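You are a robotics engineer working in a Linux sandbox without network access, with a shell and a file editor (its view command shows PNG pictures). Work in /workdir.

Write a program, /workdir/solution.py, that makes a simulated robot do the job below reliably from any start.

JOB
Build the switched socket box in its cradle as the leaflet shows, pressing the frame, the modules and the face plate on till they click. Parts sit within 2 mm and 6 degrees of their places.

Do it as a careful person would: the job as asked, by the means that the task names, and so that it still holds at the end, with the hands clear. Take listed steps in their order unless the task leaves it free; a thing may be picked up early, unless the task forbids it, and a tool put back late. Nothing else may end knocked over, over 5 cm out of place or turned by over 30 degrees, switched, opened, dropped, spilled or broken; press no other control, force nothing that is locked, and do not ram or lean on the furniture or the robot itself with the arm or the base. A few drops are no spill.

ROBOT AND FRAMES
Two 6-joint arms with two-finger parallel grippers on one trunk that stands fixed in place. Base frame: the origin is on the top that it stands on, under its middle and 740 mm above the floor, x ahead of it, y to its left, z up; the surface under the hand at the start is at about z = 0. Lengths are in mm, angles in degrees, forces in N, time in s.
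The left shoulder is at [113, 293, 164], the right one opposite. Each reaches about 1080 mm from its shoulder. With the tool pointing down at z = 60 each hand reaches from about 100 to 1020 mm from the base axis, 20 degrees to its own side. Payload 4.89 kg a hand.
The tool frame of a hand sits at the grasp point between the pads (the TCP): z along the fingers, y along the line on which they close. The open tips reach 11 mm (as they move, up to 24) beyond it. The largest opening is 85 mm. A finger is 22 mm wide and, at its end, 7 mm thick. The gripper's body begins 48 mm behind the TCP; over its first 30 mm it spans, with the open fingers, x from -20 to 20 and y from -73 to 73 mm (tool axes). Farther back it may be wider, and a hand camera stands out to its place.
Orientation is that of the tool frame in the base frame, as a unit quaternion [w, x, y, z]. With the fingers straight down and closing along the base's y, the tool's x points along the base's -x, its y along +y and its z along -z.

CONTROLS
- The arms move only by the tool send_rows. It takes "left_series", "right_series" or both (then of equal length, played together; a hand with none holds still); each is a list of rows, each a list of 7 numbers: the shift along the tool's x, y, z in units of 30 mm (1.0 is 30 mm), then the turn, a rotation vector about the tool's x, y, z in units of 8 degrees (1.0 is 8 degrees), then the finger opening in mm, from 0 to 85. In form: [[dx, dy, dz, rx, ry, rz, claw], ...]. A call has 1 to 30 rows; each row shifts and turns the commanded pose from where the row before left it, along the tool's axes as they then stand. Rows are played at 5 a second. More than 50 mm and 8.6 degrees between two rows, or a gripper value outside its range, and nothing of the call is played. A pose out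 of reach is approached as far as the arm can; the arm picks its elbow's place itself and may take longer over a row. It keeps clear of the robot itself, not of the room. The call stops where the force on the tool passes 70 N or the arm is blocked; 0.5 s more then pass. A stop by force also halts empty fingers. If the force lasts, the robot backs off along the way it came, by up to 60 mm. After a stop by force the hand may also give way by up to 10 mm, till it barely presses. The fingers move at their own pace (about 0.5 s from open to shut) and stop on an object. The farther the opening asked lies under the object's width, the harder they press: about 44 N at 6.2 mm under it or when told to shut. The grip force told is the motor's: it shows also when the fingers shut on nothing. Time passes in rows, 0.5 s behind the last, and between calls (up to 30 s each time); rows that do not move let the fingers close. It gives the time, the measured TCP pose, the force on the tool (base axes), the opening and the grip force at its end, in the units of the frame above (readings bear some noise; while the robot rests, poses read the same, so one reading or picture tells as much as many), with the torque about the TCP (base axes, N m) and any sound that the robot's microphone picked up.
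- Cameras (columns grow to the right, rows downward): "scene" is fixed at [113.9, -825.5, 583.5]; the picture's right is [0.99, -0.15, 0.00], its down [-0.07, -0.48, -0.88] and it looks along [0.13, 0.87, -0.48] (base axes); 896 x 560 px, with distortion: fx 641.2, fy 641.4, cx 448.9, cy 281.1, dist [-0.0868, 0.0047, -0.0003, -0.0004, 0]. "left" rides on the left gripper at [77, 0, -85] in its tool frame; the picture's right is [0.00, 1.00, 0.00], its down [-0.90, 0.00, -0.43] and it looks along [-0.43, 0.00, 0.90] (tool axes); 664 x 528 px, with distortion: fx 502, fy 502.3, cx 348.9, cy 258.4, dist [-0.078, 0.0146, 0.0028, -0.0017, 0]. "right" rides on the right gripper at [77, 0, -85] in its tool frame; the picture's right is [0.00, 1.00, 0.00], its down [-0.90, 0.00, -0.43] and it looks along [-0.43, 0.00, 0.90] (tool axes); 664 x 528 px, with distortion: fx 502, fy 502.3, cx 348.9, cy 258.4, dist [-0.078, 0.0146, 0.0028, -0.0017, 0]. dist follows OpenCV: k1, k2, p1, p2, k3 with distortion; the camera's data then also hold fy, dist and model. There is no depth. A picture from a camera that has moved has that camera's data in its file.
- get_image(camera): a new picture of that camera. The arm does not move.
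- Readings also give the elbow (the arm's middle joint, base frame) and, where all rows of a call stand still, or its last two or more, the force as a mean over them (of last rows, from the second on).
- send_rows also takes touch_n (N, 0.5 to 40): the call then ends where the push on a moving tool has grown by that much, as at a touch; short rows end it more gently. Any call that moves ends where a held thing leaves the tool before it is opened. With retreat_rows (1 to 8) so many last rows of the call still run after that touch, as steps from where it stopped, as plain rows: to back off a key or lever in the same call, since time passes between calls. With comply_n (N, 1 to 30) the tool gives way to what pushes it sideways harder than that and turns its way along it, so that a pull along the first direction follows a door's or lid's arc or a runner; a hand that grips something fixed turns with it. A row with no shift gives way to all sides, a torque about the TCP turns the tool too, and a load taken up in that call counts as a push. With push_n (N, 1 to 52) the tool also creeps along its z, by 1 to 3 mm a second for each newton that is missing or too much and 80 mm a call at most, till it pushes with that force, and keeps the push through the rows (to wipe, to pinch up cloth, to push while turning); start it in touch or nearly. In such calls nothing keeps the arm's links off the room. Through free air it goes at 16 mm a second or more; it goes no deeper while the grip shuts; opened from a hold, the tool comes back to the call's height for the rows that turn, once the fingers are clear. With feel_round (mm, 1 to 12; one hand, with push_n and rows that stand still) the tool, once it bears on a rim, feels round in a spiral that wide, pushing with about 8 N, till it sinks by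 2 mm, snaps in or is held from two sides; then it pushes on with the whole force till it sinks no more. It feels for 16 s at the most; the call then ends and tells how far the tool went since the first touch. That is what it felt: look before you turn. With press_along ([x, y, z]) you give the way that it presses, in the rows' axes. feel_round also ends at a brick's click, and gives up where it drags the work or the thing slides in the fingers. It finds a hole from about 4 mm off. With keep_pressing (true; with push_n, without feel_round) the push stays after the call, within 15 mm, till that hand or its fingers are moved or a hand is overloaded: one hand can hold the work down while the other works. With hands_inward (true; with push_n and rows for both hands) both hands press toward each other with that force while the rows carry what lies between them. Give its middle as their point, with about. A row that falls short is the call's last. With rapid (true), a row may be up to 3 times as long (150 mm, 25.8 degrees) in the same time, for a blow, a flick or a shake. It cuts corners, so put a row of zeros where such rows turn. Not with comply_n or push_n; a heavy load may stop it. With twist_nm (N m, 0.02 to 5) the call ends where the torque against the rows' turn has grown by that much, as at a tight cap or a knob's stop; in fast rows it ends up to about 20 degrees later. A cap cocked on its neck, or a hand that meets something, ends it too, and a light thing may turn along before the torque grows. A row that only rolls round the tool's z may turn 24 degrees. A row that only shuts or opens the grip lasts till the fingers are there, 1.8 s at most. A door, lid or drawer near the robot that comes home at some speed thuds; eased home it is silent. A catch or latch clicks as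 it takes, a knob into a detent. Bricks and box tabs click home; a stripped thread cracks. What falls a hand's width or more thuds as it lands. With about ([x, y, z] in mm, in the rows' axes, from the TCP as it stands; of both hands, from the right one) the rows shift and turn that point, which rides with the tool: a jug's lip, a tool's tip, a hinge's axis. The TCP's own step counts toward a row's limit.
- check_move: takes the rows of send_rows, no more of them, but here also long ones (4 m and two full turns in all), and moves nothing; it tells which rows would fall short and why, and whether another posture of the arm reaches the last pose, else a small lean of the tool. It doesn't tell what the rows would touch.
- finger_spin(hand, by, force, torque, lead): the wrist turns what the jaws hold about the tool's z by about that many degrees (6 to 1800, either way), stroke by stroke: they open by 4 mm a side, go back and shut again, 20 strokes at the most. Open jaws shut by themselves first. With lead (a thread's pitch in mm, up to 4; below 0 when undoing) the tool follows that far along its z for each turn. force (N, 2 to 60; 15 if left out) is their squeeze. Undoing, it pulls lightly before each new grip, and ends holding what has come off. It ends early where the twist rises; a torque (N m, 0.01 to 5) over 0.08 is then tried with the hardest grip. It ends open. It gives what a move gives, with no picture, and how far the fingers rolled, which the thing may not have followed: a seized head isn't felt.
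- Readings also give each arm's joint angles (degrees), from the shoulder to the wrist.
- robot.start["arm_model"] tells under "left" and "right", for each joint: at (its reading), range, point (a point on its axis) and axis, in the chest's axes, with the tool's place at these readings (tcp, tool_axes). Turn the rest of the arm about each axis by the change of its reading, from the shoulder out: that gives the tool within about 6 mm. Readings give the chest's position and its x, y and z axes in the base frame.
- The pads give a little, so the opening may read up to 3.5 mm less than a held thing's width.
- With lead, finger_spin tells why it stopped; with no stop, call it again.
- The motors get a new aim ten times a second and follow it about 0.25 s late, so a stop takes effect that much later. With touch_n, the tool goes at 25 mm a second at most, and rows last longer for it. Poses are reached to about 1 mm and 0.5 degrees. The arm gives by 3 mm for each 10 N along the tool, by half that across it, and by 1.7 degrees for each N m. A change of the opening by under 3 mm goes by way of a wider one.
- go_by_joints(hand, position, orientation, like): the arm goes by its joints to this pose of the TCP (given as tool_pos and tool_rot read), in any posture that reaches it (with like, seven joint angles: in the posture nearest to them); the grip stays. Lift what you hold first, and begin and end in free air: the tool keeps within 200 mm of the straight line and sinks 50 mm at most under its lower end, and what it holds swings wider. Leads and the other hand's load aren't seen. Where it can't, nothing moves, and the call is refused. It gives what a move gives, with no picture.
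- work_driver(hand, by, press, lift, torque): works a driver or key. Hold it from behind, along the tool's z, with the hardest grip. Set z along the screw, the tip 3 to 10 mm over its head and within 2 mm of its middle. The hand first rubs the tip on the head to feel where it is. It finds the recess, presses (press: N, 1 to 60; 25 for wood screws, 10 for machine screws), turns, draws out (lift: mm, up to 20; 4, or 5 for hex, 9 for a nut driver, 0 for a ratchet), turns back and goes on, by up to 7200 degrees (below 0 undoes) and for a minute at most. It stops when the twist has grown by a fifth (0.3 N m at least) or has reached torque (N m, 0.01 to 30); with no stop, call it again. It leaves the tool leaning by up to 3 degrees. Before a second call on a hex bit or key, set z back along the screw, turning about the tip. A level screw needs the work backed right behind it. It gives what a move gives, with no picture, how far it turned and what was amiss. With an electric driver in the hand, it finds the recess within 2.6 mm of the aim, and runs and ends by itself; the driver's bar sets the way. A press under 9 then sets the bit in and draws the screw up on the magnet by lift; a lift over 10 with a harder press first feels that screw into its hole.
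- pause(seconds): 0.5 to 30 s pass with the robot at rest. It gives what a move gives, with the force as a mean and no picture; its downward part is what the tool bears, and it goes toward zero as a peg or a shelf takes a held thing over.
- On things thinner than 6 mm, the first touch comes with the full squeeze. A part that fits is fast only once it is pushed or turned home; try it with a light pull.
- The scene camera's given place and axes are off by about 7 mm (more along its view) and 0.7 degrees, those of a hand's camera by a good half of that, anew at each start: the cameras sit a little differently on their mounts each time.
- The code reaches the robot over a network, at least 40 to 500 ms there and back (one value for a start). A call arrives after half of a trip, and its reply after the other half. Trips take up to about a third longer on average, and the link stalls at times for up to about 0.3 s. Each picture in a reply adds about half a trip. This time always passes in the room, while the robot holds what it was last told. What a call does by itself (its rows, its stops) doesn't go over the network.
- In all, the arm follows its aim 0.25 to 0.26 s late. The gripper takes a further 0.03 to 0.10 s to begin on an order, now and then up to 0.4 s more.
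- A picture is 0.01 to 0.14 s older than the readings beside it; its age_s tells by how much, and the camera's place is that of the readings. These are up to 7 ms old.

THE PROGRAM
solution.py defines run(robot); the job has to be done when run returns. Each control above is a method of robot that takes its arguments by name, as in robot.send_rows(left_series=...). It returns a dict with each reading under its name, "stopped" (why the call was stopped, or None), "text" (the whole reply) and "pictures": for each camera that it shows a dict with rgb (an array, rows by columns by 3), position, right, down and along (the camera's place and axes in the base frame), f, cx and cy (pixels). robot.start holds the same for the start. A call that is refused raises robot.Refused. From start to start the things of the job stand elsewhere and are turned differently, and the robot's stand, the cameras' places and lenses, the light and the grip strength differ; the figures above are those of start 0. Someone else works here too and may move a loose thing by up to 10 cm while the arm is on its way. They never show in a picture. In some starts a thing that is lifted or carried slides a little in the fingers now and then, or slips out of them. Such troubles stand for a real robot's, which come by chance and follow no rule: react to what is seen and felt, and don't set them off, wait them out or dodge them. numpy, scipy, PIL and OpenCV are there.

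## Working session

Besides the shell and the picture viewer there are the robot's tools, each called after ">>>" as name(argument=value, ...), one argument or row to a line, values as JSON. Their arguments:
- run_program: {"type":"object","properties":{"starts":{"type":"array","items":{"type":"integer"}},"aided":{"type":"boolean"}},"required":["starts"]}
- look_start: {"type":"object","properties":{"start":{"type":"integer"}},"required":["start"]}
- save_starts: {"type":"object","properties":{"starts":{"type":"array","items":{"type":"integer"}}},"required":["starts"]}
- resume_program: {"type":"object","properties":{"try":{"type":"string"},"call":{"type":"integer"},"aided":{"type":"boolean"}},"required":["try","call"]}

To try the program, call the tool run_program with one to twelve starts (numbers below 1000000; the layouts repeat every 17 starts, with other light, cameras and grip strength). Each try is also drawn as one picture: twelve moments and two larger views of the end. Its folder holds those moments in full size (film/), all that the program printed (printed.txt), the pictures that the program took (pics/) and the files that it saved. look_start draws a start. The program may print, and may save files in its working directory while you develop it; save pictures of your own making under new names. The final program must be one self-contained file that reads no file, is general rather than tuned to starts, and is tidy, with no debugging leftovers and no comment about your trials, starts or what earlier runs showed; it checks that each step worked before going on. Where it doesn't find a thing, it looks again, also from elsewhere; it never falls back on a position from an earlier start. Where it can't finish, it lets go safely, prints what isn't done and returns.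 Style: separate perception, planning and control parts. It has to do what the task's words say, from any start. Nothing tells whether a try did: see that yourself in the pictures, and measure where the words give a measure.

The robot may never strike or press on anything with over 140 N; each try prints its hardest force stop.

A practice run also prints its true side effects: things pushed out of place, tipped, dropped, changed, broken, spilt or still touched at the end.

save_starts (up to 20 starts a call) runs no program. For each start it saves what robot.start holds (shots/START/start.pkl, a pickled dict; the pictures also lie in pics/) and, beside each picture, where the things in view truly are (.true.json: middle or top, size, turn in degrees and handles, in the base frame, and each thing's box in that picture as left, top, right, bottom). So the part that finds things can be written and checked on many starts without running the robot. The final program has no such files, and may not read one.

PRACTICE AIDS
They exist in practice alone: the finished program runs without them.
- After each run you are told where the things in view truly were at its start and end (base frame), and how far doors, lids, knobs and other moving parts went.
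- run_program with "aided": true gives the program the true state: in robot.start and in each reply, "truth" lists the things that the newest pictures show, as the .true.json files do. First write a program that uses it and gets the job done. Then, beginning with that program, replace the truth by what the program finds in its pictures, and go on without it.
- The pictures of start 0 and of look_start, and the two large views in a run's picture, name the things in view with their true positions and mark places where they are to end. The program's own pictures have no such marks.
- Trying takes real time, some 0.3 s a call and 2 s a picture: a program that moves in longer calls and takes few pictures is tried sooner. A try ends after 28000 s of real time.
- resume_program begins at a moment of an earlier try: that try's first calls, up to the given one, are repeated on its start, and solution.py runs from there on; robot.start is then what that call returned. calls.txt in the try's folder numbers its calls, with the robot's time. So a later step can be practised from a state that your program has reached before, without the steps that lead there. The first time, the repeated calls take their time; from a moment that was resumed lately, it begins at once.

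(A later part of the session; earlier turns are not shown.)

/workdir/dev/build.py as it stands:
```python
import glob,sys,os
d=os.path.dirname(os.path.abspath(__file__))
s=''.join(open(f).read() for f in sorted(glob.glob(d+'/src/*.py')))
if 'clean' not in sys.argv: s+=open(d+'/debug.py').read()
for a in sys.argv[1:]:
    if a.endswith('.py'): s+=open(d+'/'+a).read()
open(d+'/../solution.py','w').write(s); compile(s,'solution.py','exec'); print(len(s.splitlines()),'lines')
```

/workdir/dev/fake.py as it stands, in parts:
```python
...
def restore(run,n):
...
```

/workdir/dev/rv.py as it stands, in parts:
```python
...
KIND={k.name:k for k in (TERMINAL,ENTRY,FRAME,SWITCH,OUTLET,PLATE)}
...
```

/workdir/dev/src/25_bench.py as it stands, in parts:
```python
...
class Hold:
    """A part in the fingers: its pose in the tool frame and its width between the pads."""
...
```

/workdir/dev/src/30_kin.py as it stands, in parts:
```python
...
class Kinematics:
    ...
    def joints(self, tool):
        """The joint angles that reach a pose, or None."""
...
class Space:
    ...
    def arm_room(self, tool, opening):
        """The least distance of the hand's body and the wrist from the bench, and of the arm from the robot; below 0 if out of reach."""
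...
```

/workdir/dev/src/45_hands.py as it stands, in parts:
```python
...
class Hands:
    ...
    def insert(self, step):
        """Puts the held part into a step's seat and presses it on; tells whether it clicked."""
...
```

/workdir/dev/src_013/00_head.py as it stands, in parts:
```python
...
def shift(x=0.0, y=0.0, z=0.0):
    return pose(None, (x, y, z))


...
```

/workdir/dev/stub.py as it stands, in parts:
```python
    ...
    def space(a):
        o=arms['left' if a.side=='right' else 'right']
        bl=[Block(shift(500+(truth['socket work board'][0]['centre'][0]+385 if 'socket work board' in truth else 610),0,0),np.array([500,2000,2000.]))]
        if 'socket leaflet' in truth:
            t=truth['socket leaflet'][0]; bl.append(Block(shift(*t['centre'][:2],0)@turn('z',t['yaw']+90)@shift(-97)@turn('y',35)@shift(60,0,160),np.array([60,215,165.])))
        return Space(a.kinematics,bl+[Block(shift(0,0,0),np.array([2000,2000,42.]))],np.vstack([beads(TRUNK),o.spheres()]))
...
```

>>> run_program(
  starts=[1015,1016],
)

```text
start 1015: the program ran to its end; ended at 700 s after 441 calls; force stops 0; side effects: none; picture: runs/028_start1015/film.png
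truly, at the start (base frame, mm): green terminal block middle [136.0, -18.0, 8.0], turned 122.0 degrees; black cord entry middle [363.0, 46.0, 18.0], turned 94.0 degrees; black cord entry middle [292.0, 193.0, 18.0], turned -11.0 degrees; grey mounting frame middle [305.0, 115.0, 23.0], turned -90.0 degrees; outlet module middle [225.0, 19.0, 23.0], turned -142.0 degrees; red switch module middle [142.0, -241.0, 10.0], turned 179.0 degrees; red switch module middle [312.0, -97.0, 24.0], turned 119.0 degrees; outlet module middle [419.0, -64.0, 10.0], turned 25.0 degrees; face plate middle [290.0, -322.0, 17.0], turned 93.0 degrees; socket leaflet middle [555.0, -83.0, 133.0], turned -94.0 degrees; blue lead plug middle [493.0, -530.0, 8.0], turned 179.0 degrees; blue connector middle [490.0, -570.0, 7.0], turned 180.0 degrees; red connector middle [490.0, 380.0, 7.0], turned -179.0 degrees; green lead plug middle [473.0, -610.0, 8.0], turned 180.0 degrees; blue lead middle [337.0, -550.0, 3.0]; red lead plug middle [493.0, 420.0, 8.0], turned -178.0 degrees
truly, at the end (base frame, mm): black cord entry middle [207.0, -49.0, 30.0], turned 91.0 degrees; black cord entry middle [207.0, -105.0, 30.0], turned -90.0 degrees; grey mounting frame middle [236.0, -77.0, 43.0], turned -90.0 degrees; outlet module middle [236.0, -44.0, 42.0], turned -90.0 degrees; red switch module middle [236.0, -88.0, 43.0], turned -90.0 degrees; red switch module middle [236.0, -66.0, 43.0], turned -90.0 degrees; outlet module middle [237.0, -110.0, 42.0], turned -90.0 degrees; face plate middle [236.0, -77.0, 47.0], turned -90.0 degrees; socket back shell middle [236.0, -77.0, 27.0], turned -90.0 degrees; socket work board middle [281.0, -77.0, 10.0], turned -90.0 degrees; socket leaflet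 middle [555.0, -83.0, 133.0], turned -94.0 degrees
The socket box is built.

start 1016: the program ran to its end; ended at 603 s after 327 calls; force stops 0; side effects: none; picture: runs/028_start1016/film.png
truly, at the start (base frame, mm): green terminal block middle [369.0, 4.0, 17.0], turned -103.0 degrees; black cord entry middle [306.0, 235.0, 9.0], turned -17.0 degrees; grey mounting frame middle [355.0, 115.0, 23.0], turned -90.0 degrees; outlet module middle [430.0, -296.0, 23.0], turned 123.0 degrees; red switch module middle [318.0, -393.0, 15.0], turned 134.0 degrees; outlet module middle [111.0, -107.0, 14.0], turned 53.0 degrees; face plate middle [393.0, -153.0, 17.0], turned 102.0 degrees; socket leaflet middle [607.0, -41.0, 133.0], turned -89.0 degrees; socket work board middle [330.0, -75.0, 10.0], turned -90.0 degrees; socket back shell middle [285.0, -75.0, 27.0], turned -90.0 degrees; blue lead middle [387.0, -550.0, 3.0]; blue lead plug middle [543.0, -530.0, 8.0], turned 179.0 degrees; green lead middle [367.0, -630.0, 3.0]; blue connector middle [540.0, -570.0, 7.0], turned 180.0 degrees; green lead plug middle [523.0, -610.0, 8.0], turned 180.0 degrees; green connector middle [520.0, -650.0, 7.0], turned 169.0 degrees
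truly, at the end (base frame, mm): black cord entry middle [256.0, -47.0, 30.0], turned -91.0 degrees; black cord entry middle [256.0, -103.0, 30.0], turned 90.0 degrees; grey mounting frame middle [285.0, -75.0, 43.0], turned -90.0 degrees; outlet module middle [285.0, -108.0, 42.0], turned 89.0 degrees; red switch module middle [285.0, -64.0, 43.0], turned 90.0 degrees; red switch module middle [285.0, -87.0, 43.0], turned -90.0 degrees; outlet module middle [285.0, -42.0, 42.0], turned 90.0 degrees; face plate middle [285.0, -75.0, 47.0], turned 90.0 degrees; socket back shell middle [285.0, -75.0, 27.0], turned -90.0 degrees; socket work board middle [330.0, -75.0, 10.0], turned -90.0 degrees; folded blue t-shirt middle [107.0, -820.0, 31.0], turned -89.0 degrees
The socket box is built.
```

```bash
cd /workdir/dev; W=200 ./L 027_start404 255 345 | grep -v "no way\|shell V\|lined" | head -50; echo; grep -h -B3 -A12 " press " ../runs/02[1-6]*/log.txt | grep " press \|pressed\|heard" | sed 's/  */ /g; s/the force on the tool changed by as much as was asked; the//' | awk '/ press /{printf "\n%s", $4} /heard/{printf " snap"} /pressed/{printf " %s",$4}' | sort | uniq -c
```

```text
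 255 476 hold V255 q0.41/0.43 in tool [ 0.5 -0. 18.3] pitch-0.1 h-90.0 T[0.4 0.6 1.2] yaw-90 tilt180
 256 480 ! row 7 (right) [] [285.7, -74.6, 62.4] [-0.6, -0.2, 1.1] 53.5
 257 482 ! row 5 (right) [] [285.6, -74.5, 62.3] [0.0, 0.1, 0.8] 53.5
 257 482 let_go 8.0
 259 486 inserted False
 259 486 secure 3
 265 492 state 3 [V262 V265] SEATED <frame [285. -74. 43.] t2 c0.68 e0.43 s1.0> <frame [285. -74. 43.] t2 c0.68 e0.43 s1.0> [ 0.4 -0. 1. 2.3 -0.2 -0.1] T[-0.1 -0.3 0.4] yaw-90 tilt180
 265 492 press 3
 269 505 ! row 17 (right) [] [285.6, -73.4, 68.7] [-0.2, -0.2, 4.1] 38.8
 270 507 pressed True
 276 513 fetch 4
 276 513 inspect <switch [ 174. -290. 15.] t0 c0.68 e0.76 s1.0>
 280 520 check: right hand would fall short: row 3, 4, 5, 6, 7 (row 3: the arm would meet the robot's body; short by 2.0 mm and 8.0 degrees; another posture of the arm reaches the last pose)
 281 520 check: right hand would fall short: row 3, 4, 5, 6, 7 (row 3: the arm would meet the robot's body; short by 2.0 mm and 6.0 degrees; another posture of the arm reaches the last pose)
 282 520 check: right hand would fall short: row 3, 4, 5, 6, 7, 8, 9 (row 3: the arm would meet the robot's body; short by 1.0 mm and 3.0 degrees; another posture of the arm reaches the last pose)
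 283 520 check: right hand would fall short: row 3, 4, 5, 6, 7 (row 3: the arm would meet the robot's body; short by 2.0 mm and 8.0 degrees; another posture of the arm reaches the last pose)
 284 520 check: right hand would fall short: row 3, 4, 5, 6, 7 (row 3: the arm would meet the robot's body; short by 2.0 mm and 6.0 degrees; another posture of the arm reaches the last pose)
 285 520 check: right hand would fall short: row 3, 4, 5, 6, 7, 8, 9 (row 3: the arm would meet the robot's body; short by 1.0 mm and 3.0 degrees; another posture of the arm reaches the last pose)
 288 527 examined [V279 V288] <switch [ 174. -291. 16.] t0 c0.79 e0.69 s1.0 I>h105.4 T[0.3 0.4 0.9] yaw-75 tilt0
 288 527 change_over
 290 537 calibrate [P[285.1 -74.2 9. ] h-90.0]
 303 565 cal [V294 V297 V300 V303] P[285.1 -74.6 9. ] z[ 0. -0. 1.] h-90.3 P[ 78.6 0.6 -85.2] z[-0.4 -0. 0.9] h90.0 [59. 71. 54. 52.]
 303 565 pick <switch [ 174. -291. 16.] t0 c0.79 e0.69 s1.0 I> G(w40 g54 a0 [-2. -0. 43.])
 307 575 part V307 True [<switch [ 174. -291. 15.] t0 c0.83 e0.87 s1.0>] h105.2 T[0. 0.1 0.5] yaw-75 tilt0
 312 583 hold V312 q0.79/0.79 in tool [ 2.2 0.1 27.6] pitch0.2 h104.6 T[ 0.8 -0.6 0.2] yaw-75 tilt0
 312 583 picked True left 39.9
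 312 583 insert 4
 315 590 hold V315 q0.78/0.77 in tool [ 2.2 0.1 27.7] pitch0.3 h-90.5 T[-0.5 0.7 0.1] yaw89 tilt1
 318 595 hold V318 q0.70/0.69 in tool [ 2.2 0.1 27.7] pitch0.4 h-90.2 T[-0.2 0.1 0. ] yaw90 tilt1
 319 600 ! row 14 (left) [] [285.6, -60.8, 70.6] [0.0, 0.0, 0.2] 39.9
 320 602 ! row 6 (left) [] [285.6, -61.0, 70.6] [-0.2, 0.6, 1.5] 39.9
 320 602 let_go 8.0
 322 606 inserted False
 322 606 secure 4
 328 612 state 4 [V325 V328] SEATED <switch [286. -64. 43.] t1 c0.68 e0.86 s0.9> <switch [286. -64. 43.] t1 c0.68 e0.86 s0.9> [ 0.1 0.1 -0. 0.1 1. 0.1] T[-0.2 0.2 0.2] yaw90 tilt0
 328 612 press 4
 332 626 ! row 25 (left) [] [286.9, -64.2, 82.2] [-0.1, -0.3, 3.6] 14.0
 333 628 pressed True
 339 635 fetch 5
 339 635 inspect <switch [ 318. -392. 15.] t0 c0.70 e0.58 s1.0>
 345 644 examined [V342 V345] <switch [ 318. -393. 16.] t0 c0.82 e0.88 s1.0 I>h134.1 T[-0.2 0.5 0.7] yaw134 tilt0
 345 644 pick <switch [ 318. -393. 16.] t0 c0.82 e0.88 s1.0 I> G(w40 g54 a0 [-1. 0. 44.])

      1 
      3 3 False
      3 3 snap True
      2 4 False
      1 4 True
      1 6 False
      4 6 snap True
      6 7 snap True
      2 8 snap True
```

View /workdir/runs/027_start404/film.png

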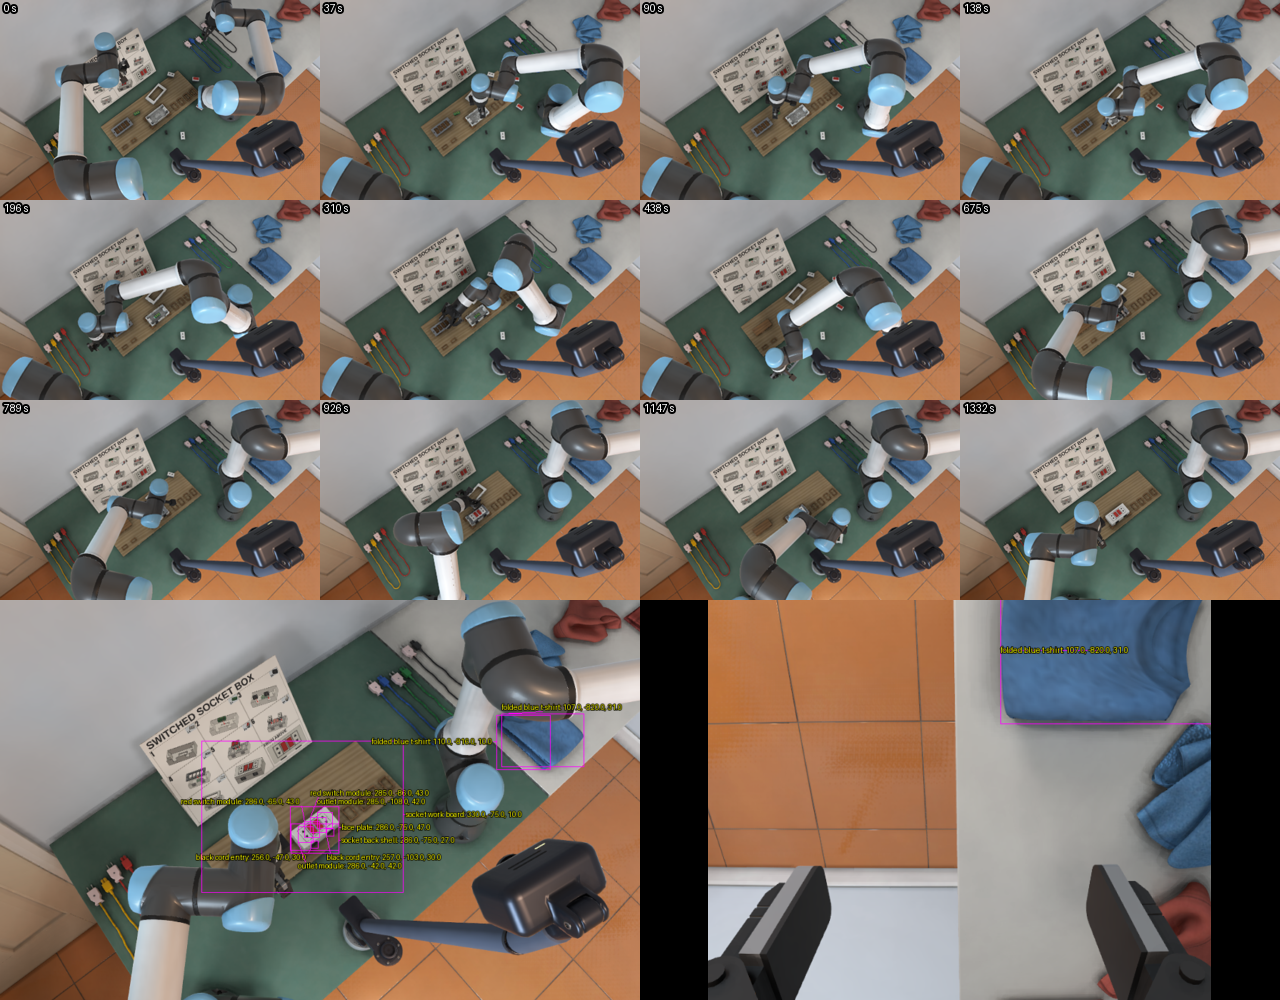

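```bash
cd /workdir/dev; python3 build.py >/dev/null; cat > /tmp/t.py <<'EOF'
import sys; sys.path.insert(0,'/workdir/dev')
from fake import *
r,j,R=restore('027_start403',522); b=j.bench; h=j.hands; x=R[522]
h.hold=Hold(KIND[x['hold'][0]],*x['hold'][1:]); arm=h.arm; sp=h.space()
print(arm.side,arm.tool.round(2),arm.kinematics.joints(arm.tool), sp.arm_room(arm.tool,60))
for z in (10,20,40,80,120,200): print(z, round(sp.arm_room(shift(z=z)@arm.tool,60),1), arm.kinematics.joints(shift(z=z)@arm.tool))
EOF
python3 /tmp/t.py
```

```text
mismatch 0 137
right [[  -0.03    1.     -0.05  293.7 ]
 [   0.54    0.06    0.84 -372.5 ]
 [   0.84   -0.     -0.54   42.7 ]
 [   0.      0.      0.      1.  ]] [-59.93  -0.96 149.34  94.39  67.7   15.46] 10.9800925855764
10 11.0 [-59.93  -3.16 148.7   91.55  67.7   15.46]
20 11.7 [-59.93  -5.24 148.    88.77  67.7   15.46]
40 -1.2 [-59.93  -9.06 146.46  83.41  67.7   15.46]
80 -17.1 [-59.93 -15.36 142.87  73.52  67.7   15.46]
120 -20.2 [-59.93 -20.02 138.71  64.7   67.7   15.46]
200 9.7 [-59.93 -25.43 129.11  49.69  67.7   15.46]
```

```bash
cd /workdir/runs; for f in 0[12]*/log.txt; do n=$(grep -c "heard: snap" $f); t=$(tail -1 $(dirname $f)/printed.txt | cut -c1-24); [ "$t" = "The socket box is built." ] && echo $n $(dirname $f); done | sort | awk '{c[$1]++; if($1!=6) s[$1]=s[$1]" "$2} END{for(k in c) print k, c[k], s[k]}'; grep -oh "'heard[^']*'" 0[12]*/log.txt | sort | uniq -c
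```

```text
1 1  027_start404
6 48 
      2 'heard: pop'
    330 'heard: snap'
```

```bash
cd /workdir/dev; ls; wc -l src/*.py; ls /workdir; ls /workdir/runs 2>/dev/null | tail -5
```

```text
L
base0.py
build.py
cal.pkl
cal0.npy
cal0.pkl
cal0.py
cal1.pkl
d1.py
d2.py
d3.py
debug.py
dims.py
dims2.py
e1.py
e2.py
e3.py
e4.py
e5.py
ev1.py
ev2.py
ev3.py
ev4.py
ev5.py
ev6.py
ev7.py
exp1.py
fake.py
geo0.py
lf.py
lib.py
mkres.py
mont.py
mv.py
pr1.py
probe.py
prof.py
rv.py
show1.py
show2.py
solution_025.py
src
src_013
src_017
src_020
src_023
src_026
st.py
stub.py
sub.py
t1.py
t2.py
t3.py
t4.py
t5.py
t6.py
t7.py
t8.py
t9.py
tk.py
tk2.py
two.sh
v1.py
v10.py
v11.py
v12.py
v13.py
v14.py
v15.py
v2.py
v3.py
v4.py
v5.py
v6.py
v7.py
v8.py
v9.py
w1.py
w2.py
w3.py
w4.py
w5.py
x1.py
x2.py
xd.py
xd1.py
xdrop.py
xdrop2.py
xflat.py
xprobe.py
xres.py
   102 src/00_head.py
   121 src/10_shapes.py
   153 src/15_parts.py
   182 src/20_view.py
   416 src/22_colour.py
   191 src/25_bench.py
   289 src/30_kin.py
   238 src/35_grasp.py
    89 src/40_control.py
   277 src/45_hands.py
   209 src/50_job.py
  2267 total
dev
pics
runs
shots
solution.py
start0
027_start406
027_start407
027_start408
028_start1015
028_start1016
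```

```bash
cd /workdir/dev; cat src/50_job.py
```

```text
# ======================================================================================
# The job
# ======================================================================================

CLOSE = 190.0
OVERVIEW = [((x, y, 0.0), 430.0) for x, ys in ((370.0, (0.0, 280.0)), (140.0, (280.0, 0.0, -280.0)), (370.0, (-280.0,))) for y in ys]
COMBING = [((x, side * y, 0.0), 310.0) for x, side in ((440.0, 1.0), (250.0, -1.0), (60.0, 1.0)) for y in np.arange(-450.0, 451.0, 180.0)]
CALIBRATION_VIEWS = [(0.0, 25.0), (0.0, 0.0), (75.0, 25.0), (75.0, 45.0), (-75.0, 25.0), (-75.0, 45.0)]
SETBACKS_PER_STEP = 12
VAIN_SEARCHES = 4


class Job:
    """Works through the leaflet's steps. After a setback it takes the work up again where it stands."""

    def __init__(self, robot):
        self.hands = Hands(robot)
        self.bench = self.hands.bench
        self.started = self.inside_checked = False
        self.missed, self.vain_searches = [], 0

    def next_step(self):
        return next((step for step in range(len(LEAFLET_STEPS)) if step not in self.bench.done), None)

    def proceed(self):
        if not self.started:
            self.hands.draw_in()
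            self.started = True
        lost = self.hands.come_free()
        if lost is not None and self.next_step() not in self.bench.begun:
            self.seek(self.bench.take_in, [(lost, 300.0)])
            if LEAFLET_STEPS[self.next_step()][0] in self.bench.fallen:
                self.bench.begun.add(self.next_step())
        if not self.bench.located:
            self.get_bearings()
        self.calibrate_once()
        while (step := self.next_step()) is not None:
            if step in self.bench.begun:
                self.secure(step)
                continue
            if LEAFLET_STEPS[step][0] is FRAME and not self.inside_checked:
                self.check_inner_parts(step)
            self.fetch(step)
            if self.hands.insert(step):
                self.bench.done.add(step)

    def seek(self, find, spots):
        """Looks at one spot after the other till a view shows what is sought."""
        for target, distance in spots:
            view = self.hands.look_at(target, distance, (10.0, 25.0), (0.0,)) or self.hands.look_at(target, distance, (10.0, 25.0, 40.0))
            if view is not None and (found := find(view)) is not None:
                return found
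        return None

    def get_bearings(self):
        """Finds the leaflet, the shell and the loose parts."""
        bench = self.bench
        if bench.leaflet is None:
            bench.leaflet = self.seek(find_leaflet, [((440.0, y, 0.0), 480.0) for y in (0.0, 180.0, -180.0)])
        shell = self.seek(lambda view: find_box(view, bench.box), [((280.0, 0.0, 0.0), 380.0)] + OVERVIEW)
        if shell is None:
            raise Setback("the back shell is not to be seen")
        bench.shell, bench.board_turn = shell, None
        views = self.calibrate([shell, shell @ turn("z", 180.0)])
        bench.board_turn, bench.located = board_turn(views, bench.shell), True
        self.seek(bench.take_in, OVERVIEW)

    def calibrate(self, candidates):
        """Finds the shell's exact pose and the working camera's place on its mount from views all round it."""
        arm, bench = self.hands.arm, self.bench
        target = apply(candidates[0], SHELL.shape.middle)
        views = [self.hands.look_at(target, 205.0, (lean,), (yaw, yaw - 15.0, yaw + 15.0)) for yaw, lean in CALIBRATION_VIEWS]
        views = [view for view in views if view is not None]
        surveyed = survey_box(views, bench.box, candidates, bench.surroundings(), arm.mount)
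        if surveyed is None:
            raise Setback("the back shell could not be measured")
        (arm.mount, bench.shell), arm.calibrated = surveyed, True
        return views

    def calibrate_once(self):
        if not self.hands.arm.calibrated:
            self.calibrate([self.bench.shell])

    def change_over(self):
        self.hands.change_over()
        self.calibrate_once()

    def inspect(self, part):
        """Takes a close look at a part, with the other hand if need be."""
        distance = CLOSE + 0.5 * part.kind.shape.half[0]
        views = self.hands.look_around(part.middle, distance)
        if not views:
            self.change_over()
            views = self.hands.look_around(part.middle, distance) or self.hands.look_around(part.middle, distance + 100.0)
        self.bench.examine(views, part)

    def locate(self, kind):
        """A part of a kind, or a lying module that may be one, as it is seen from close by."""
        bench = self.bench
        for _ in range(10):
            spots = [(hint, 300.0) for hint in bench.hints[:-4:-1]] + [(bench.shell[:3, 3], 230.0)] + OVERVIEW + COMBING
            part = bench.likeliest(kind) or self.seek(lambda view: bench.take_in(view) or bench.likeliest(kind), spots)
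            if part is None:
                self.vain_searches += 1
                bench.dismissed.clear()
                bench.miss(kind, bench.shell[:3, 3])
                self.change_over()
                break
            if part.inspected:
                return part
            self.inspect(part)
        raise Setback(f"no {kind.name} is to be found")

    def fetch(self, step):
        """Gets a step's part into a hand, after turning it upright or moving it to a free spot if it has to be."""
        hands, kind = self.hands, LEAFLET_STEPS[step][0]
        for _ in range(8):
            part = self.locate(kind)
            if part.kind is kind and part.tilt < 42.0:
                if self.pick(part, lambda arm: fitting_grasps(hands.space(arm), part, step, self.bench.seat(step), arm.tool)):
                    return
            grasp = self.pick(part, lambda arm: rolling_grasps(hands.space(arm), self.bench, part))
            if grasp is not None:
                hands.lay_down(grasp.rest)
            elif not self.slide(part):
                part.inspected, part.failures, self.missed = False, part.failures + 1, []
                raise Setback(f"there is no way to take hold of the {part.kind.name}")
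        raise Setback(f"the {kind.name} does not come to stand upright")

    def pick(self, part, grasps_of):
        """Picks a part up by the first grasp that either hand can get to and that has not failed before; gives that grasp, or None."""
        for arm in (self.hands.arm, self.hands.other):
            untried = (grasp for grasp in grasps_of(arm)
                       if not any(by is arm and max(gap(tool, part.pose @ grasp.pose)) < 5.0 for by, tool in self.missed))
            for grasp in itertools.islice(untried, 8):
                if arm is not self.hands.arm:
                    self.change_over()
                self.missed.append((arm, part.pose @ grasp.pose))
                if self.hands.pick(part, grasp):
                    self.missed = []
                    return grasp
        return None

    def slide(self, part):
        """Slides a part with either hand to where there is room to take hold of it; tells whether there was a way."""
        for arm in (self.hands.arm, self.hands.other):
            for path in sliding_paths(self.hands.space(arm), part):
                if arm is not self.hands.arm:
                    self.change_over()
                if self.hands.slide(part, path):
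                    return True
        return False

    def box_views(self, step):
        views = self.hands.look_around(apply(self.bench.seat(step), LEAFLET_STEPS[step][0].shape.middle), CLOSE)
        if not views:
            raise Setback("there is no place from which to look at the box")
        self.bench.located = any(self.bench.track_shell(view) for view in reversed(views))
        if not self.bench.located:
            raise Setback("the box no longer stands where it was")
        return views

    def secure(self, step):
        """Looks whether a step's part lies in its place and presses it home if it is not yet. If it is not, it counts as loose."""
        bench, kind = self.bench, LEAFLET_STEPS[step][0]
        views = self.box_views(step)
        state, seen = bench.state_of(views, step)
        if state == ENTERED or state == SEATED and kind.snaps:
            home = self.hands.press(step)
            views = self.box_views(step)
            state, seen = (SEATED, None) if home and kind.snaps else bench.state_of(views, step)
            if state == SEATED and kind.snaps and not home:
                raise Setback(f"the {kind.name} has not clicked")
        if state == SEATED:
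            bench.done.add(step)
            return
        bench.begun.discard(step)
        bench.miss(kind, bench.seat(step)[:3, 3])
        for view in views:
            bench.take_in(view)
        if seen.borne_out and seen.edges > CLEAR_EDGES:
            bench.note(replace(seen, inspected=True))
        raise Setback(f"the {kind.name} is not in its place")

    def check_inner_parts(self, step):
        """Checks the parts that the frame is to cover; those that have come out of place count as not done."""
        views = self.box_views(step)
        self.bench.done -= {earlier for earlier in range(step) if self.bench.state_of(views, earlier)[0] != SEATED}
        if self.next_step() != step:
            raise Setback(f"the {LEAFLET_STEPS[self.next_step()][0].name} has come out of its place")
        self.inside_checked = True


def run(robot):
    job, setbacks = Job(robot), [0] * len(LEAFLET_STEPS)
    while (step := job.next_step()) is not None and setbacks[step] < SETBACKS_PER_STEP and job.vain_searches < VAIN_SEARCHES:
        try:
            job.proceed()
        except (Setback, robot.Refused) as setback:
            print(f"Setback: {setback}.")
            setbacks[job.next_step() or 0] += 1
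    try:
        job.hands.withdraw()
    except (Setback, robot.Refused) as setback:
        print(f"The hand is not clear: {setback}.")
    missing = [kind.name for step, (kind, _) in enumerate(LEAFLET_STEPS) if step not in job.bench.done]
    print("Not fitted: " + ", ".join(missing) + "." if missing else "The socket box is built.")
```

```bash
cd /workdir/dev; cat src/00_head.py src/40_control.py src/45_hands.py
```

```text
"""Builds the switched socket box in its cradle, step by step as the leaflet shows.

Parts of the program: frames and shapes, perception, planning, control, the job.
Lengths are in mm and angles in degrees; a pose is a 4 x 4 matrix in the robot's base frame.
"""
import heapq
import itertools
from dataclasses import dataclass, replace
from functools import cached_property, lru_cache

import cv2
import numpy as np
from scipy.spatial import ConvexHull
from scipy.spatial.distance import cdist
from scipy.spatial.transform import Rotation

# ======================================================================================
# Frames
# ======================================================================================

UP = np.array([0.0, 0.0, 1.0])


def pose(rotation=None, position=(0.0, 0.0, 0.0)):
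    matrix = np.eye(4)
    if rotation is not None:
        matrix[:3, :3] = rotation
    matrix[:3, 3] = position
    return matrix


def shift(x=0.0, y=0.0, z=0.0):
    return pose(None, (x, y, z))


def turn(axis, degrees):
    """A turn about "x", "y" or "z"."""
    cos, sin = np.cos(np.radians(degrees)), np.sin(np.radians(degrees))
    i, j = {"x": (1, 2), "y": (2, 0), "z": (0, 1)}[axis]
    matrix = np.eye(4)
    matrix[i, i], matrix[i, j], matrix[j, i], matrix[j, j] = cos, -sin, sin, cos
    return matrix


def twist(vector):
    """The pose of a shift (first three numbers) and a rotation vector in degrees (last three)."""
    return pose(cv2.Rodrigues(np.radians(np.asarray(vector[3:6], float)))[0], vector[:3])


def untwist(matrix):
    spin = (matrix[(2, 0, 1), (1, 2, 0)] - matrix[(1, 2, 0), (2, 0, 1)]) / 2
    sine, cosine = np.linalg.norm(spin), (np.trace(matrix[:3, :3]) - 1.0) / 2
    if cosine < -0.9:
        return np.concatenate([matrix[:3, 3], Rotation.from_matrix(matrix[:3, :3]).as_rotvec(degrees=True)])
    return np.concatenate([matrix[:3, 3], spin * np.degrees(np.arctan2(sine, cosine)) / max(sine, 1e-12)])


def inverse(matrix):
    return pose(matrix[:3, :3].T, -matrix[:3, :3].T @ matrix[:3, 3])


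def apply(matrix, points):
    return np.asarray(points, float) @ matrix[:3, :3].T + matrix[:3, 3]


def unit(vectors):
    return vectors / np.maximum(np.linalg.norm(vectors, axis=-1, keepdims=True), 1e-9)


def gap(first, second):
    """Distance and angle between two poses."""
    vector = untwist(inverse(first) @ second)
    return np.linalg.norm(vector[:3]), np.linalg.norm(vector[3:])


def blend(first, second, share):
    return first @ twist(untwist(inverse(first) @ second) * share)


def wrap(degrees):
    return (degrees + 180.0) % 360.0 - 180.0


def heading(vector):
    return np.degrees(np.arctan2(vector[1], vector[0]))


def angle_between(first, second):
    return np.degrees(np.arccos(np.clip(unit(first) @ unit(second), -1.0, 1.0)))


def swing(start, end):
    """The smallest rotation that takes one direction to another."""
    axis = unit(np.cross(start, end))
    return twist(np.r_[0.0, 0.0, 0.0, axis * angle_between(start, end)])


def turned_in_place(matrix, rotation):
    return pose(rotation[:3, :3] @ matrix[:3, :3], matrix[:3, 3])


TOOL_DOWN = turn("y", 180.0)


# ======================================================================================
# Control: one arm
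# ======================================================================================

class Setback(Exception):
    """Something went wrong that may be tried again."""


class Arm:
    """One arm: keeps track of its aim and its readings, moves it and takes its pictures."""

    def __init__(self, robot, side):
        self.robot, self.side = robot, side
        self.kinematics = Kinematics(robot.start["arm_model"][side], np.array(robot.start["chest position"]))
        self.snaps = 0
        self.read(robot.start)
        self.aim, self.claw = self.tool, 85.0
        self.mount, self.calibrated = inverse(self.tool) @ stated_pose(robot.start["pictures"][side]), False

    def read(self, reply):
        w, x, y, z = reply[self.side + "_tool_rot"]
        self.tool = pose(Rotation.from_quat((x, y, z, w)).as_matrix(), reply[self.side + "_tool_pos"])
        self.joints = np.delete(reply[self.side + "_joint angles"], 2)
        self.opening = reply[self.side + "_opening"]
        self.force = np.array(reply[self.side + "_contact_force"])
        self.stopped = reply["stopped"]
        self.snaps += any("snap" in line or "click" in line for line in reply["text"].splitlines() if line.startswith("heard"))

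    def rows(self, path):
        steps = [untwist(inverse(start) @ end) for start, end in zip([self.aim] + path, path)]
        return [[*map(float, step[:3] / 30.0), *map(float, step[3:] / 8.0), float(self.claw)] for step in steps]

    def follow(self, waypoints, step=45.0, rest=1, **options):
        """Moves through the waypoints and rests some rows; tells whether the last one was reached."""
        path = subdivide([self.aim, *waypoints], step, 8.0)
        path += [(path or [self.aim])[-1]] * rest
        for first in range(0, len(path), 30):
            stretch = path[first:first + 30]
            self.read(self.robot.send_rows(**{self.side + "_series": self.rows(stretch)}, **options))
            distance, angle = gap(self.tool, stretch[-1])
            if self.stopped or distance > 14.0 or angle > 4.0:
                nearest = min([self.aim] + subdivide([self.aim] + stretch, 0.5, 0.5), key=lambda aim: sum(gap(aim, self.tool)))
                self.aim = nearest if gap(nearest, self.tool)[0] < 4.0 else self.tool
                return False
            self.aim = stretch[-1]
        return True

    def go(self, goal, **options):
        """Moves straight to a pose by the way that the readings show to be left."""
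        return self.follow([goal @ inverse(self.tool) @ self.aim], **options)

    def settle(self, goal, slack=0.55, **options):
        """Moves straight to a pose and corrects till the hand stands there; tells whether nothing stopped it."""
        for _ in range(4):
            if np.all(np.abs(untwist(inverse(goal) @ self.tool)) < slack * np.array([1.0, 1.0, 1.4, 0.7, 0.7, 0.7])):
                break
            if not self.go(goal, **options):
                return False
        return True

    def lift(self, height, **options):
        return self.follow([shift(z=height) @ self.aim], **options)

    def go_back(self, waypoints):
        """Returns to the first of the waypoints from where the hand was stopped between them."""
        path = subdivide(waypoints, 20.0, 4.0)
        reached = min(range(len(path)), key=lambda i: sum(gap(path[i], self.tool)), default=0)
        self.follow(path[:reached][::-1] + waypoints[:1])

    def feel_for_opening(self):
        """Presses down lightly and feels round in a small spiral till the held part sinks in."""
        rows, down = self.rows([self.aim] * 5), [*map(float, -self.aim[2, :3])]
        self.read(self.robot.send_rows(**{self.side + "_series": rows}, push_n=10.0, feel_round=2.5, press_along=down))
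        self.aim = self.tool

    def can_follow(self, waypoints):
        """Asks the robot whether it can go through the waypoints."""
        path = subdivide([self.aim, *waypoints], 200.0, 30.0) or [self.aim]
        path = [path[i] for i in np.linspace(0, len(path) - 1, min(len(path), 30)).round().astype(int)]
        return "fall short" not in self.robot.check_move(**{self.side + "_series": self.rows(path)})["text"]

    def set_claw(self, opening):
        self.claw = float(np.clip(opening, 0.0, 85.0))
        self.follow([], rest=3)

    def look(self):
        return View(self.robot.get_image(camera=self.side)["pictures"][self.side], self.tool, self.mount, self.opening)


# ======================================================================================
# Control: both hands and what they can do
# ======================================================================================

PARKED = np.array([-120.0, -5.0, 90.0, 85.0, 90.0, -30.0])
ALONG_PADS = np.array([1.0, 0.0, 1.0, 0.0, 1.0, 0.0])
SQUEEZE = 12.0
HOVER = 22.0
GUARD = {"step": 5.0, "touch_n": 6.0}


class Hands:
    """Both arms, of which one works while the other waits out of its way."""

    def __init__(self, robot):
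        self.arm, self.other = Arm(robot, "left"), Arm(robot, "right")
        self.bench = Bench([arm.kinematics.foot for arm in (self.arm, self.other)])
        self.hold, self.trail = None, []

    def space(self, arm=None):
        """The space of the working arm, or that of the other one once they have changed over."""
        arm = arm or self.arm
        idle, joints = (self.other, self.other.joints) if arm is self.arm else (self.arm, PARKED)
        tool, links = idle.kinematics.forward(joints)
        spheres = np.vstack([links, hand_spheres(tool, 85.0)[::4]]) + (0.0, 0.0, 0.0, BETWEEN_ARMS)
        return Space(arm.kinematics, bench_blocks(self.bench), np.vstack([beads(TRUNK), spheres]))

    def outline(self, opening):
        """The fingers' opening and the load that a move has to leave room for."""
        return (opening, None) if self.hold is None else (self.hold.width, load_spheres(self.hold))

    def grips(self):
        return self.hold is not None and abs(self.arm.opening - self.hold.width) < 3.6

    def check_hold(self):
        if self.hold is not None and not self.grips():
            raise Setback(f"the {self.hold.kind.name} has slipped out of the fingers")

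    def travel(self, goal, opening=85.0, onward=()):
        """Takes the hand to a pose through free air, if it could go on from there through more poses; tells whether it got there."""
        arm = self.arm
        if gap(arm.aim, arm.tool)[0] > 2.5:
            arm.aim = arm.tool
        if self.hold is None:
            arm.claw = opening
        space, start = self.space(), arm.aim
        for way in (space, space.eased()):
            for path in itertools.islice(routes(way, start, goal, *self.outline(opening)), 3):
                if arm.can_follow([*path, *onward]):
                    return self.take(path)
                if onward and arm.can_follow(path):
                    return False
        return False

    def take(self, path):
        """Follows a free path; where something stops the hand, it goes back. Tells whether it got through."""
        if self.arm.follow(path, step=45.0 if self.hold is None else 30.0):
            self.trail.append(path)
            return True
        self.check_hold()
        self.arm.go_back(path)
        return False

    def approach(self, goal, way, short, opening=85.0):
        """Takes the hand toward a pose in close quarters, at last gently along a direction, and stops short; tells if there was a way."""
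        space = self.space()
        stages = [shift(*(-back * way)) @ goal for back in short + np.arange(0.0, 90.0, 8.0)]
        entry = next((stage for stage in stages if space.allows(stage, *self.outline(opening), margin=9.0)), None)
        if entry is None or not self.travel(entry, opening, [goal]):
            return False
        if not (self.arm.settle(entry, 3.0) and self.arm.settle(stages[0], 2.0, **GUARD)):
            self.check_hold()
            raise Setback("the hand met something on its way in")
        return True

    def rise(self):
        """Lifts the hand out of close quarters, or else draws it back, till the fingers have room to open."""
        arm, space = self.arm, self.space()
        outlines = [self.outline(opening) for opening in (round(arm.opening), 85.0)]
        moves = (shift(*(distance * way)) for way in (UP, -arm.tool[:3, 2]) for distance in np.arange(0.0, 100.0, 8.0))
        clear = (move for move in moves if all(space.allows(move @ arm.tool, *outline, margin=12.0) for outline in outlines))
        move = next(clear, shift(z=60.0))
        if move[:3, 3].any() and not arm.follow([move @ arm.aim], step=10.0) and self.hold is not None:
            self.check_hold()
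            raise Setback(f"the {self.hold.kind.name} did not come along")

    def draw_in(self):
        """Takes both hands up and back from wherever they start, and parks one."""
        for arm in (self.arm, self.other):
            raised = shift(z=max(390.0 - arm.aim[2, 3], 0.0)) @ arm.aim
            arm.follow([raised, drawn_in(arm.kinematics, raised)])
        self.change_over()

    def change_over(self):
        """Parks the working arm, if need be after going back the way it came, and takes the other."""
        while not self.travel(self.arm.kinematics.forward(PARKED)[0]):
            if not self.trail or gap(self.trail[-1][-1], self.arm.aim)[0] > 5.0:
                raise Setback("the arm found no way to its parking place")
            self.arm.follow(self.trail.pop()[::-1])
        self.arm, self.other = self.other, self.arm

    def look_at(self, target, distance, leans, yaws=range(0, 360, 15)):
        """A view of a point from a distance, or None if the hand has no place for it."""
        tools = viewpoints(self.space(), self.bench.scene(), target, distance, leans, self.arm.mount, self.arm.tool, yaws)
        return self.arm.look() if any(map(self.travel, itertools.islice(tools, 5))) else None

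    def look_around(self, target, distance):
        """Up to two views of a point from different sides."""
        first = self.look_at(target, distance, (30.0, 15.0, 45.0, 0.0))
        if first is None:
            return []
        yaw = heading(first.pose[:3, 2])
        second = (self.look_at(target, distance, (40.0, 25.0), yaw + np.array([-110.0, -90.0, -70.0, 70.0, 90.0, 110.0]))
                  or self.look_at(target, distance + 30.0, (45.0, 5.0), yaw + np.array([-45.0, -20.0, 0.0, 20.0, 45.0])))
        return [first] if second is None else [first, second]

    def watch_hold(self):
        """Measures how the part sits in the fingers now, and gives the view."""
        self.check_hold()
        view = self.arm.look()
        self.bench.track_hold(view, self.hold)
        return view

    def pick(self, part, grasp):
        """Picks a part up; tells whether there was a way to it."""
        arm, around = self.arm, grasp.pose @ shift(y=grasp.aside)
        goal = part.pose @ around
        if not self.approach(goal, goal[:3, 2], APPROACH, grasp.gape):
            return False
        part.inspected = False
        if not self.bench.track_part(arm.look(), part):
            raise Setback(f"the {part.kind.name} no longer lies where it was seen")
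        goal = part.pose @ around
        if not (arm.settle(goal @ shift(z=-APPROACH), 1.2, **GUARD) and arm.settle(goal, 0.7, **GUARD)):
            if gap(arm.tool, goal)[0] > 2.0:
                raise Setback(f"the fingers met something at the {part.kind.name}")
            arm.lift(1.0)
        miss = twist(untwist(inverse(arm.tool) @ goal) * ALONG_PADS)
        arm.set_claw(grasp.width - SQUEEZE)
        if abs(arm.opening - grasp.width) > 3.0:
            arm.set_claw(grasp.gape)
            raise Setback(f"the fingers did not close on the {part.kind.name}")
        self.hold = Hold(part.kind, miss @ inverse(grasp.pose) @ turn("z", grasp.flip), grasp.width)
        self.bench.forget(part)
        self.rise()
        self.watch_hold()
        return True

    def slide(self, part, path):
        """Presses the shut finger tips on a part and slides it along a path; tells whether there was a way to it."""
        arm = self.arm
        if not self.approach(path[0], -UP, APPROACH, 0.0):
            return False
        part.inspected = False
        if not arm.settle(shift(z=5.0) @ path[0], 0.7, **GUARD) or arm.lift(-9.0, step=1.5, touch_n=3.0):
            part.failures += 1
            raise Setback(f"the {part.kind.name} does not lie as it was seen")
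        arm.follow([stage @ inverse(path[0]) @ arm.aim for stage in path], push_n=5.0)
        part.pose, arm.aim = path[-1] @ inverse(path[0]) @ part.pose, arm.tool
        self.rise()
        return True

    def let_go(self, clearance, back=0.0):
        """Opens the fingers by a clearance, draws them back some way and lifts them away."""
        self.arm.set_claw(self.hold.width + clearance)
        self.hold = None
        if back:
            self.arm.follow([self.arm.aim @ shift(z=-back)], step=10.0)
        self.rise()

    def lay_down(self, rest):
        """Lays the held part on a free spot in one of its ways of lying."""
        arm, hold = self.arm, self.hold
        spots = free_spots(self.bench, hold.kind, (arm.tool @ hold.pose)[:3, 3])
        for place in itertools.islice(resting_places(self.space(), spots, hold, rest, arm.tool), 12):
            if self.approach(place @ inverse(hold.pose), -UP, 12.0):
                self.watch_hold()
                arm.lift(-20.0, step=1.5, touch_n=3.0)
                self.bench.note(Sighting(hold.kind, place, 0.5, 0.5, 1.0, 0.0))
                return self.let_go(2 * RELEASE_GAP, WAY_IN)
        raise Setback(f"there is no place to lay the {hold.kind.name}")

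    def over_seat(self, step, height):
        """The tool's pose with the held part at a height over a step's seat."""
        return self.bench.seat(step) @ shift(z=height) @ inverse(self.hold.pose)

    def height_over_seat(self, step):
        return self.arm.tool[2, 3] - self.over_seat(step, 0.0)[2, 3]

    def line_up(self, step, height):
        """Brings the held part to a height over its seat and corrects by sight till it stands there."""
        arm = self.arm
        for _ in range(3):
            free = arm.settle(self.over_seat(step, height), 1.0, **GUARD)
            if not free:
                self.check_hold()
                arm.lift(4.0)
            self.watch_box()
            if free and gap(self.over_seat(step, height), arm.tool)[0] < 2.0:
                break
        if not arm.settle(self.over_seat(step, height), **GUARD):
            self.check_hold()
            raise Setback(f"something is in the way of the {self.hold.kind.name}")

    def watch_box(self):
        """Measures both the held part and the box under it."""
        view = self.watch_hold()
        if not self.bench.track_shell(view, [(self.hold.kind.shape, view.tool @ self.hold.pose)]):
            self.bench.located = False
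            raise Setback("the box no longer stands where it was")

    def insert(self, step):
        """Puts the held part into a step's seat and presses it on; tells whether it clicked."""
        arm, kind, snaps = self.arm, self.hold.kind, self.arm.snaps

        def entered():
            return arm.snaps > snaps or self.height_over_seat(step) < kind.entered

        if not self.approach(self.over_seat(step, 0.0), -UP, kind.lead_in + HOVER):
            raise Setback(f"there is no way to the box with the {kind.name}")
        self.bench.begun.add(step)
        self.watch_box()
        for attempt in range(4):
            self.line_up(step, kind.lead_in + 3.5)
            arm.lift(-kind.lead_in - 8.0, step=2.0, touch_n=5.0)
            if attempt and not entered():
                self.check_hold()
                arm.feel_for_opening()
            if entered():
                break
            self.check_hold()
            arm.lift(kind.lead_in + 3.5 - self.height_over_seat(step), step=4.0)
        else:
            raise Setback(f"the {kind.name} does not go into its place")
        if kind.snaps and self.grips():
            arm.lift(-7.0 - self.height_over_seat(step), step=1.5, touch_n=16.0)
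        self.let_go(RELEASE_GAP)
        return arm.snaps > snaps

    def press(self, step):
        """Presses a part that lies in its place home with the finger tips; tells whether it clicked or went all the way."""
        arm, kind, snaps = self.arm, LEAFLET_STEPS[step][0], self.arm.snaps
        for goal in pressing_poses(self.space(), step, self.bench.seat(step), arm.tool):
            if self.approach(goal, -UP, kind.lead_in + 6.0, kind.press_opening):
                arm.settle(shift(z=kind.lead_in + 6.0) @ goal, 0.8, **GUARD)
                touched = not arm.go(shift(z=-12.0) @ goal, step=1.5, touch_n=26.0 if kind.snaps else 8.0)
                home = arm.snaps > snaps or touched and abs(arm.tool[2, 3] - goal[2, 3]) < 1.2
                if arm.opening > kind.press_opening + 2.5:
                    arm.set_claw(arm.opening + RELEASE_GAP)
                self.rise()
                return home
        raise Setback(f"there is no way to press on the {kind.name}")

    def come_free(self):
        """Gets the hand empty and into free air, whatever went before; gives the spot over which a part was lost, if one was."""
        lost = None
        if self.hold is not None and not self.grips():
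            lost = apply(self.arm.tool @ self.hold.pose, self.hold.kind.shape.middle) * (1.0, 1.0, 0.0)
            self.bench.miss(self.hold.kind, lost)
            self.hold = None
        self.rise()
        if self.hold is not None:
            placed = self.watch_hold().tool @ self.hold.pose
            self.lay_down(min(self.hold.kind.ways_to_lie, key=lambda rest: angle_between(rest[2, :3], placed[2, :3])))
        return lost

    def withdraw(self):
        """Sets down what may still be held, right where it is, and takes the hand away from the work."""
        if self.grips():
            self.arm.lift(-self.arm.tool[2, 3], step=5.0, touch_n=3.0)
            self.let_go(RELEASE_GAP)
        self.hold = None
        self.rise()
        if not self.travel(drawn_in(self.arm.kinematics, shift(z=300.0 - self.arm.aim[2, 3]) @ self.arm.aim)):
            self.arm.lift(max(200.0 - self.arm.aim[2, 3], 0.0))
```

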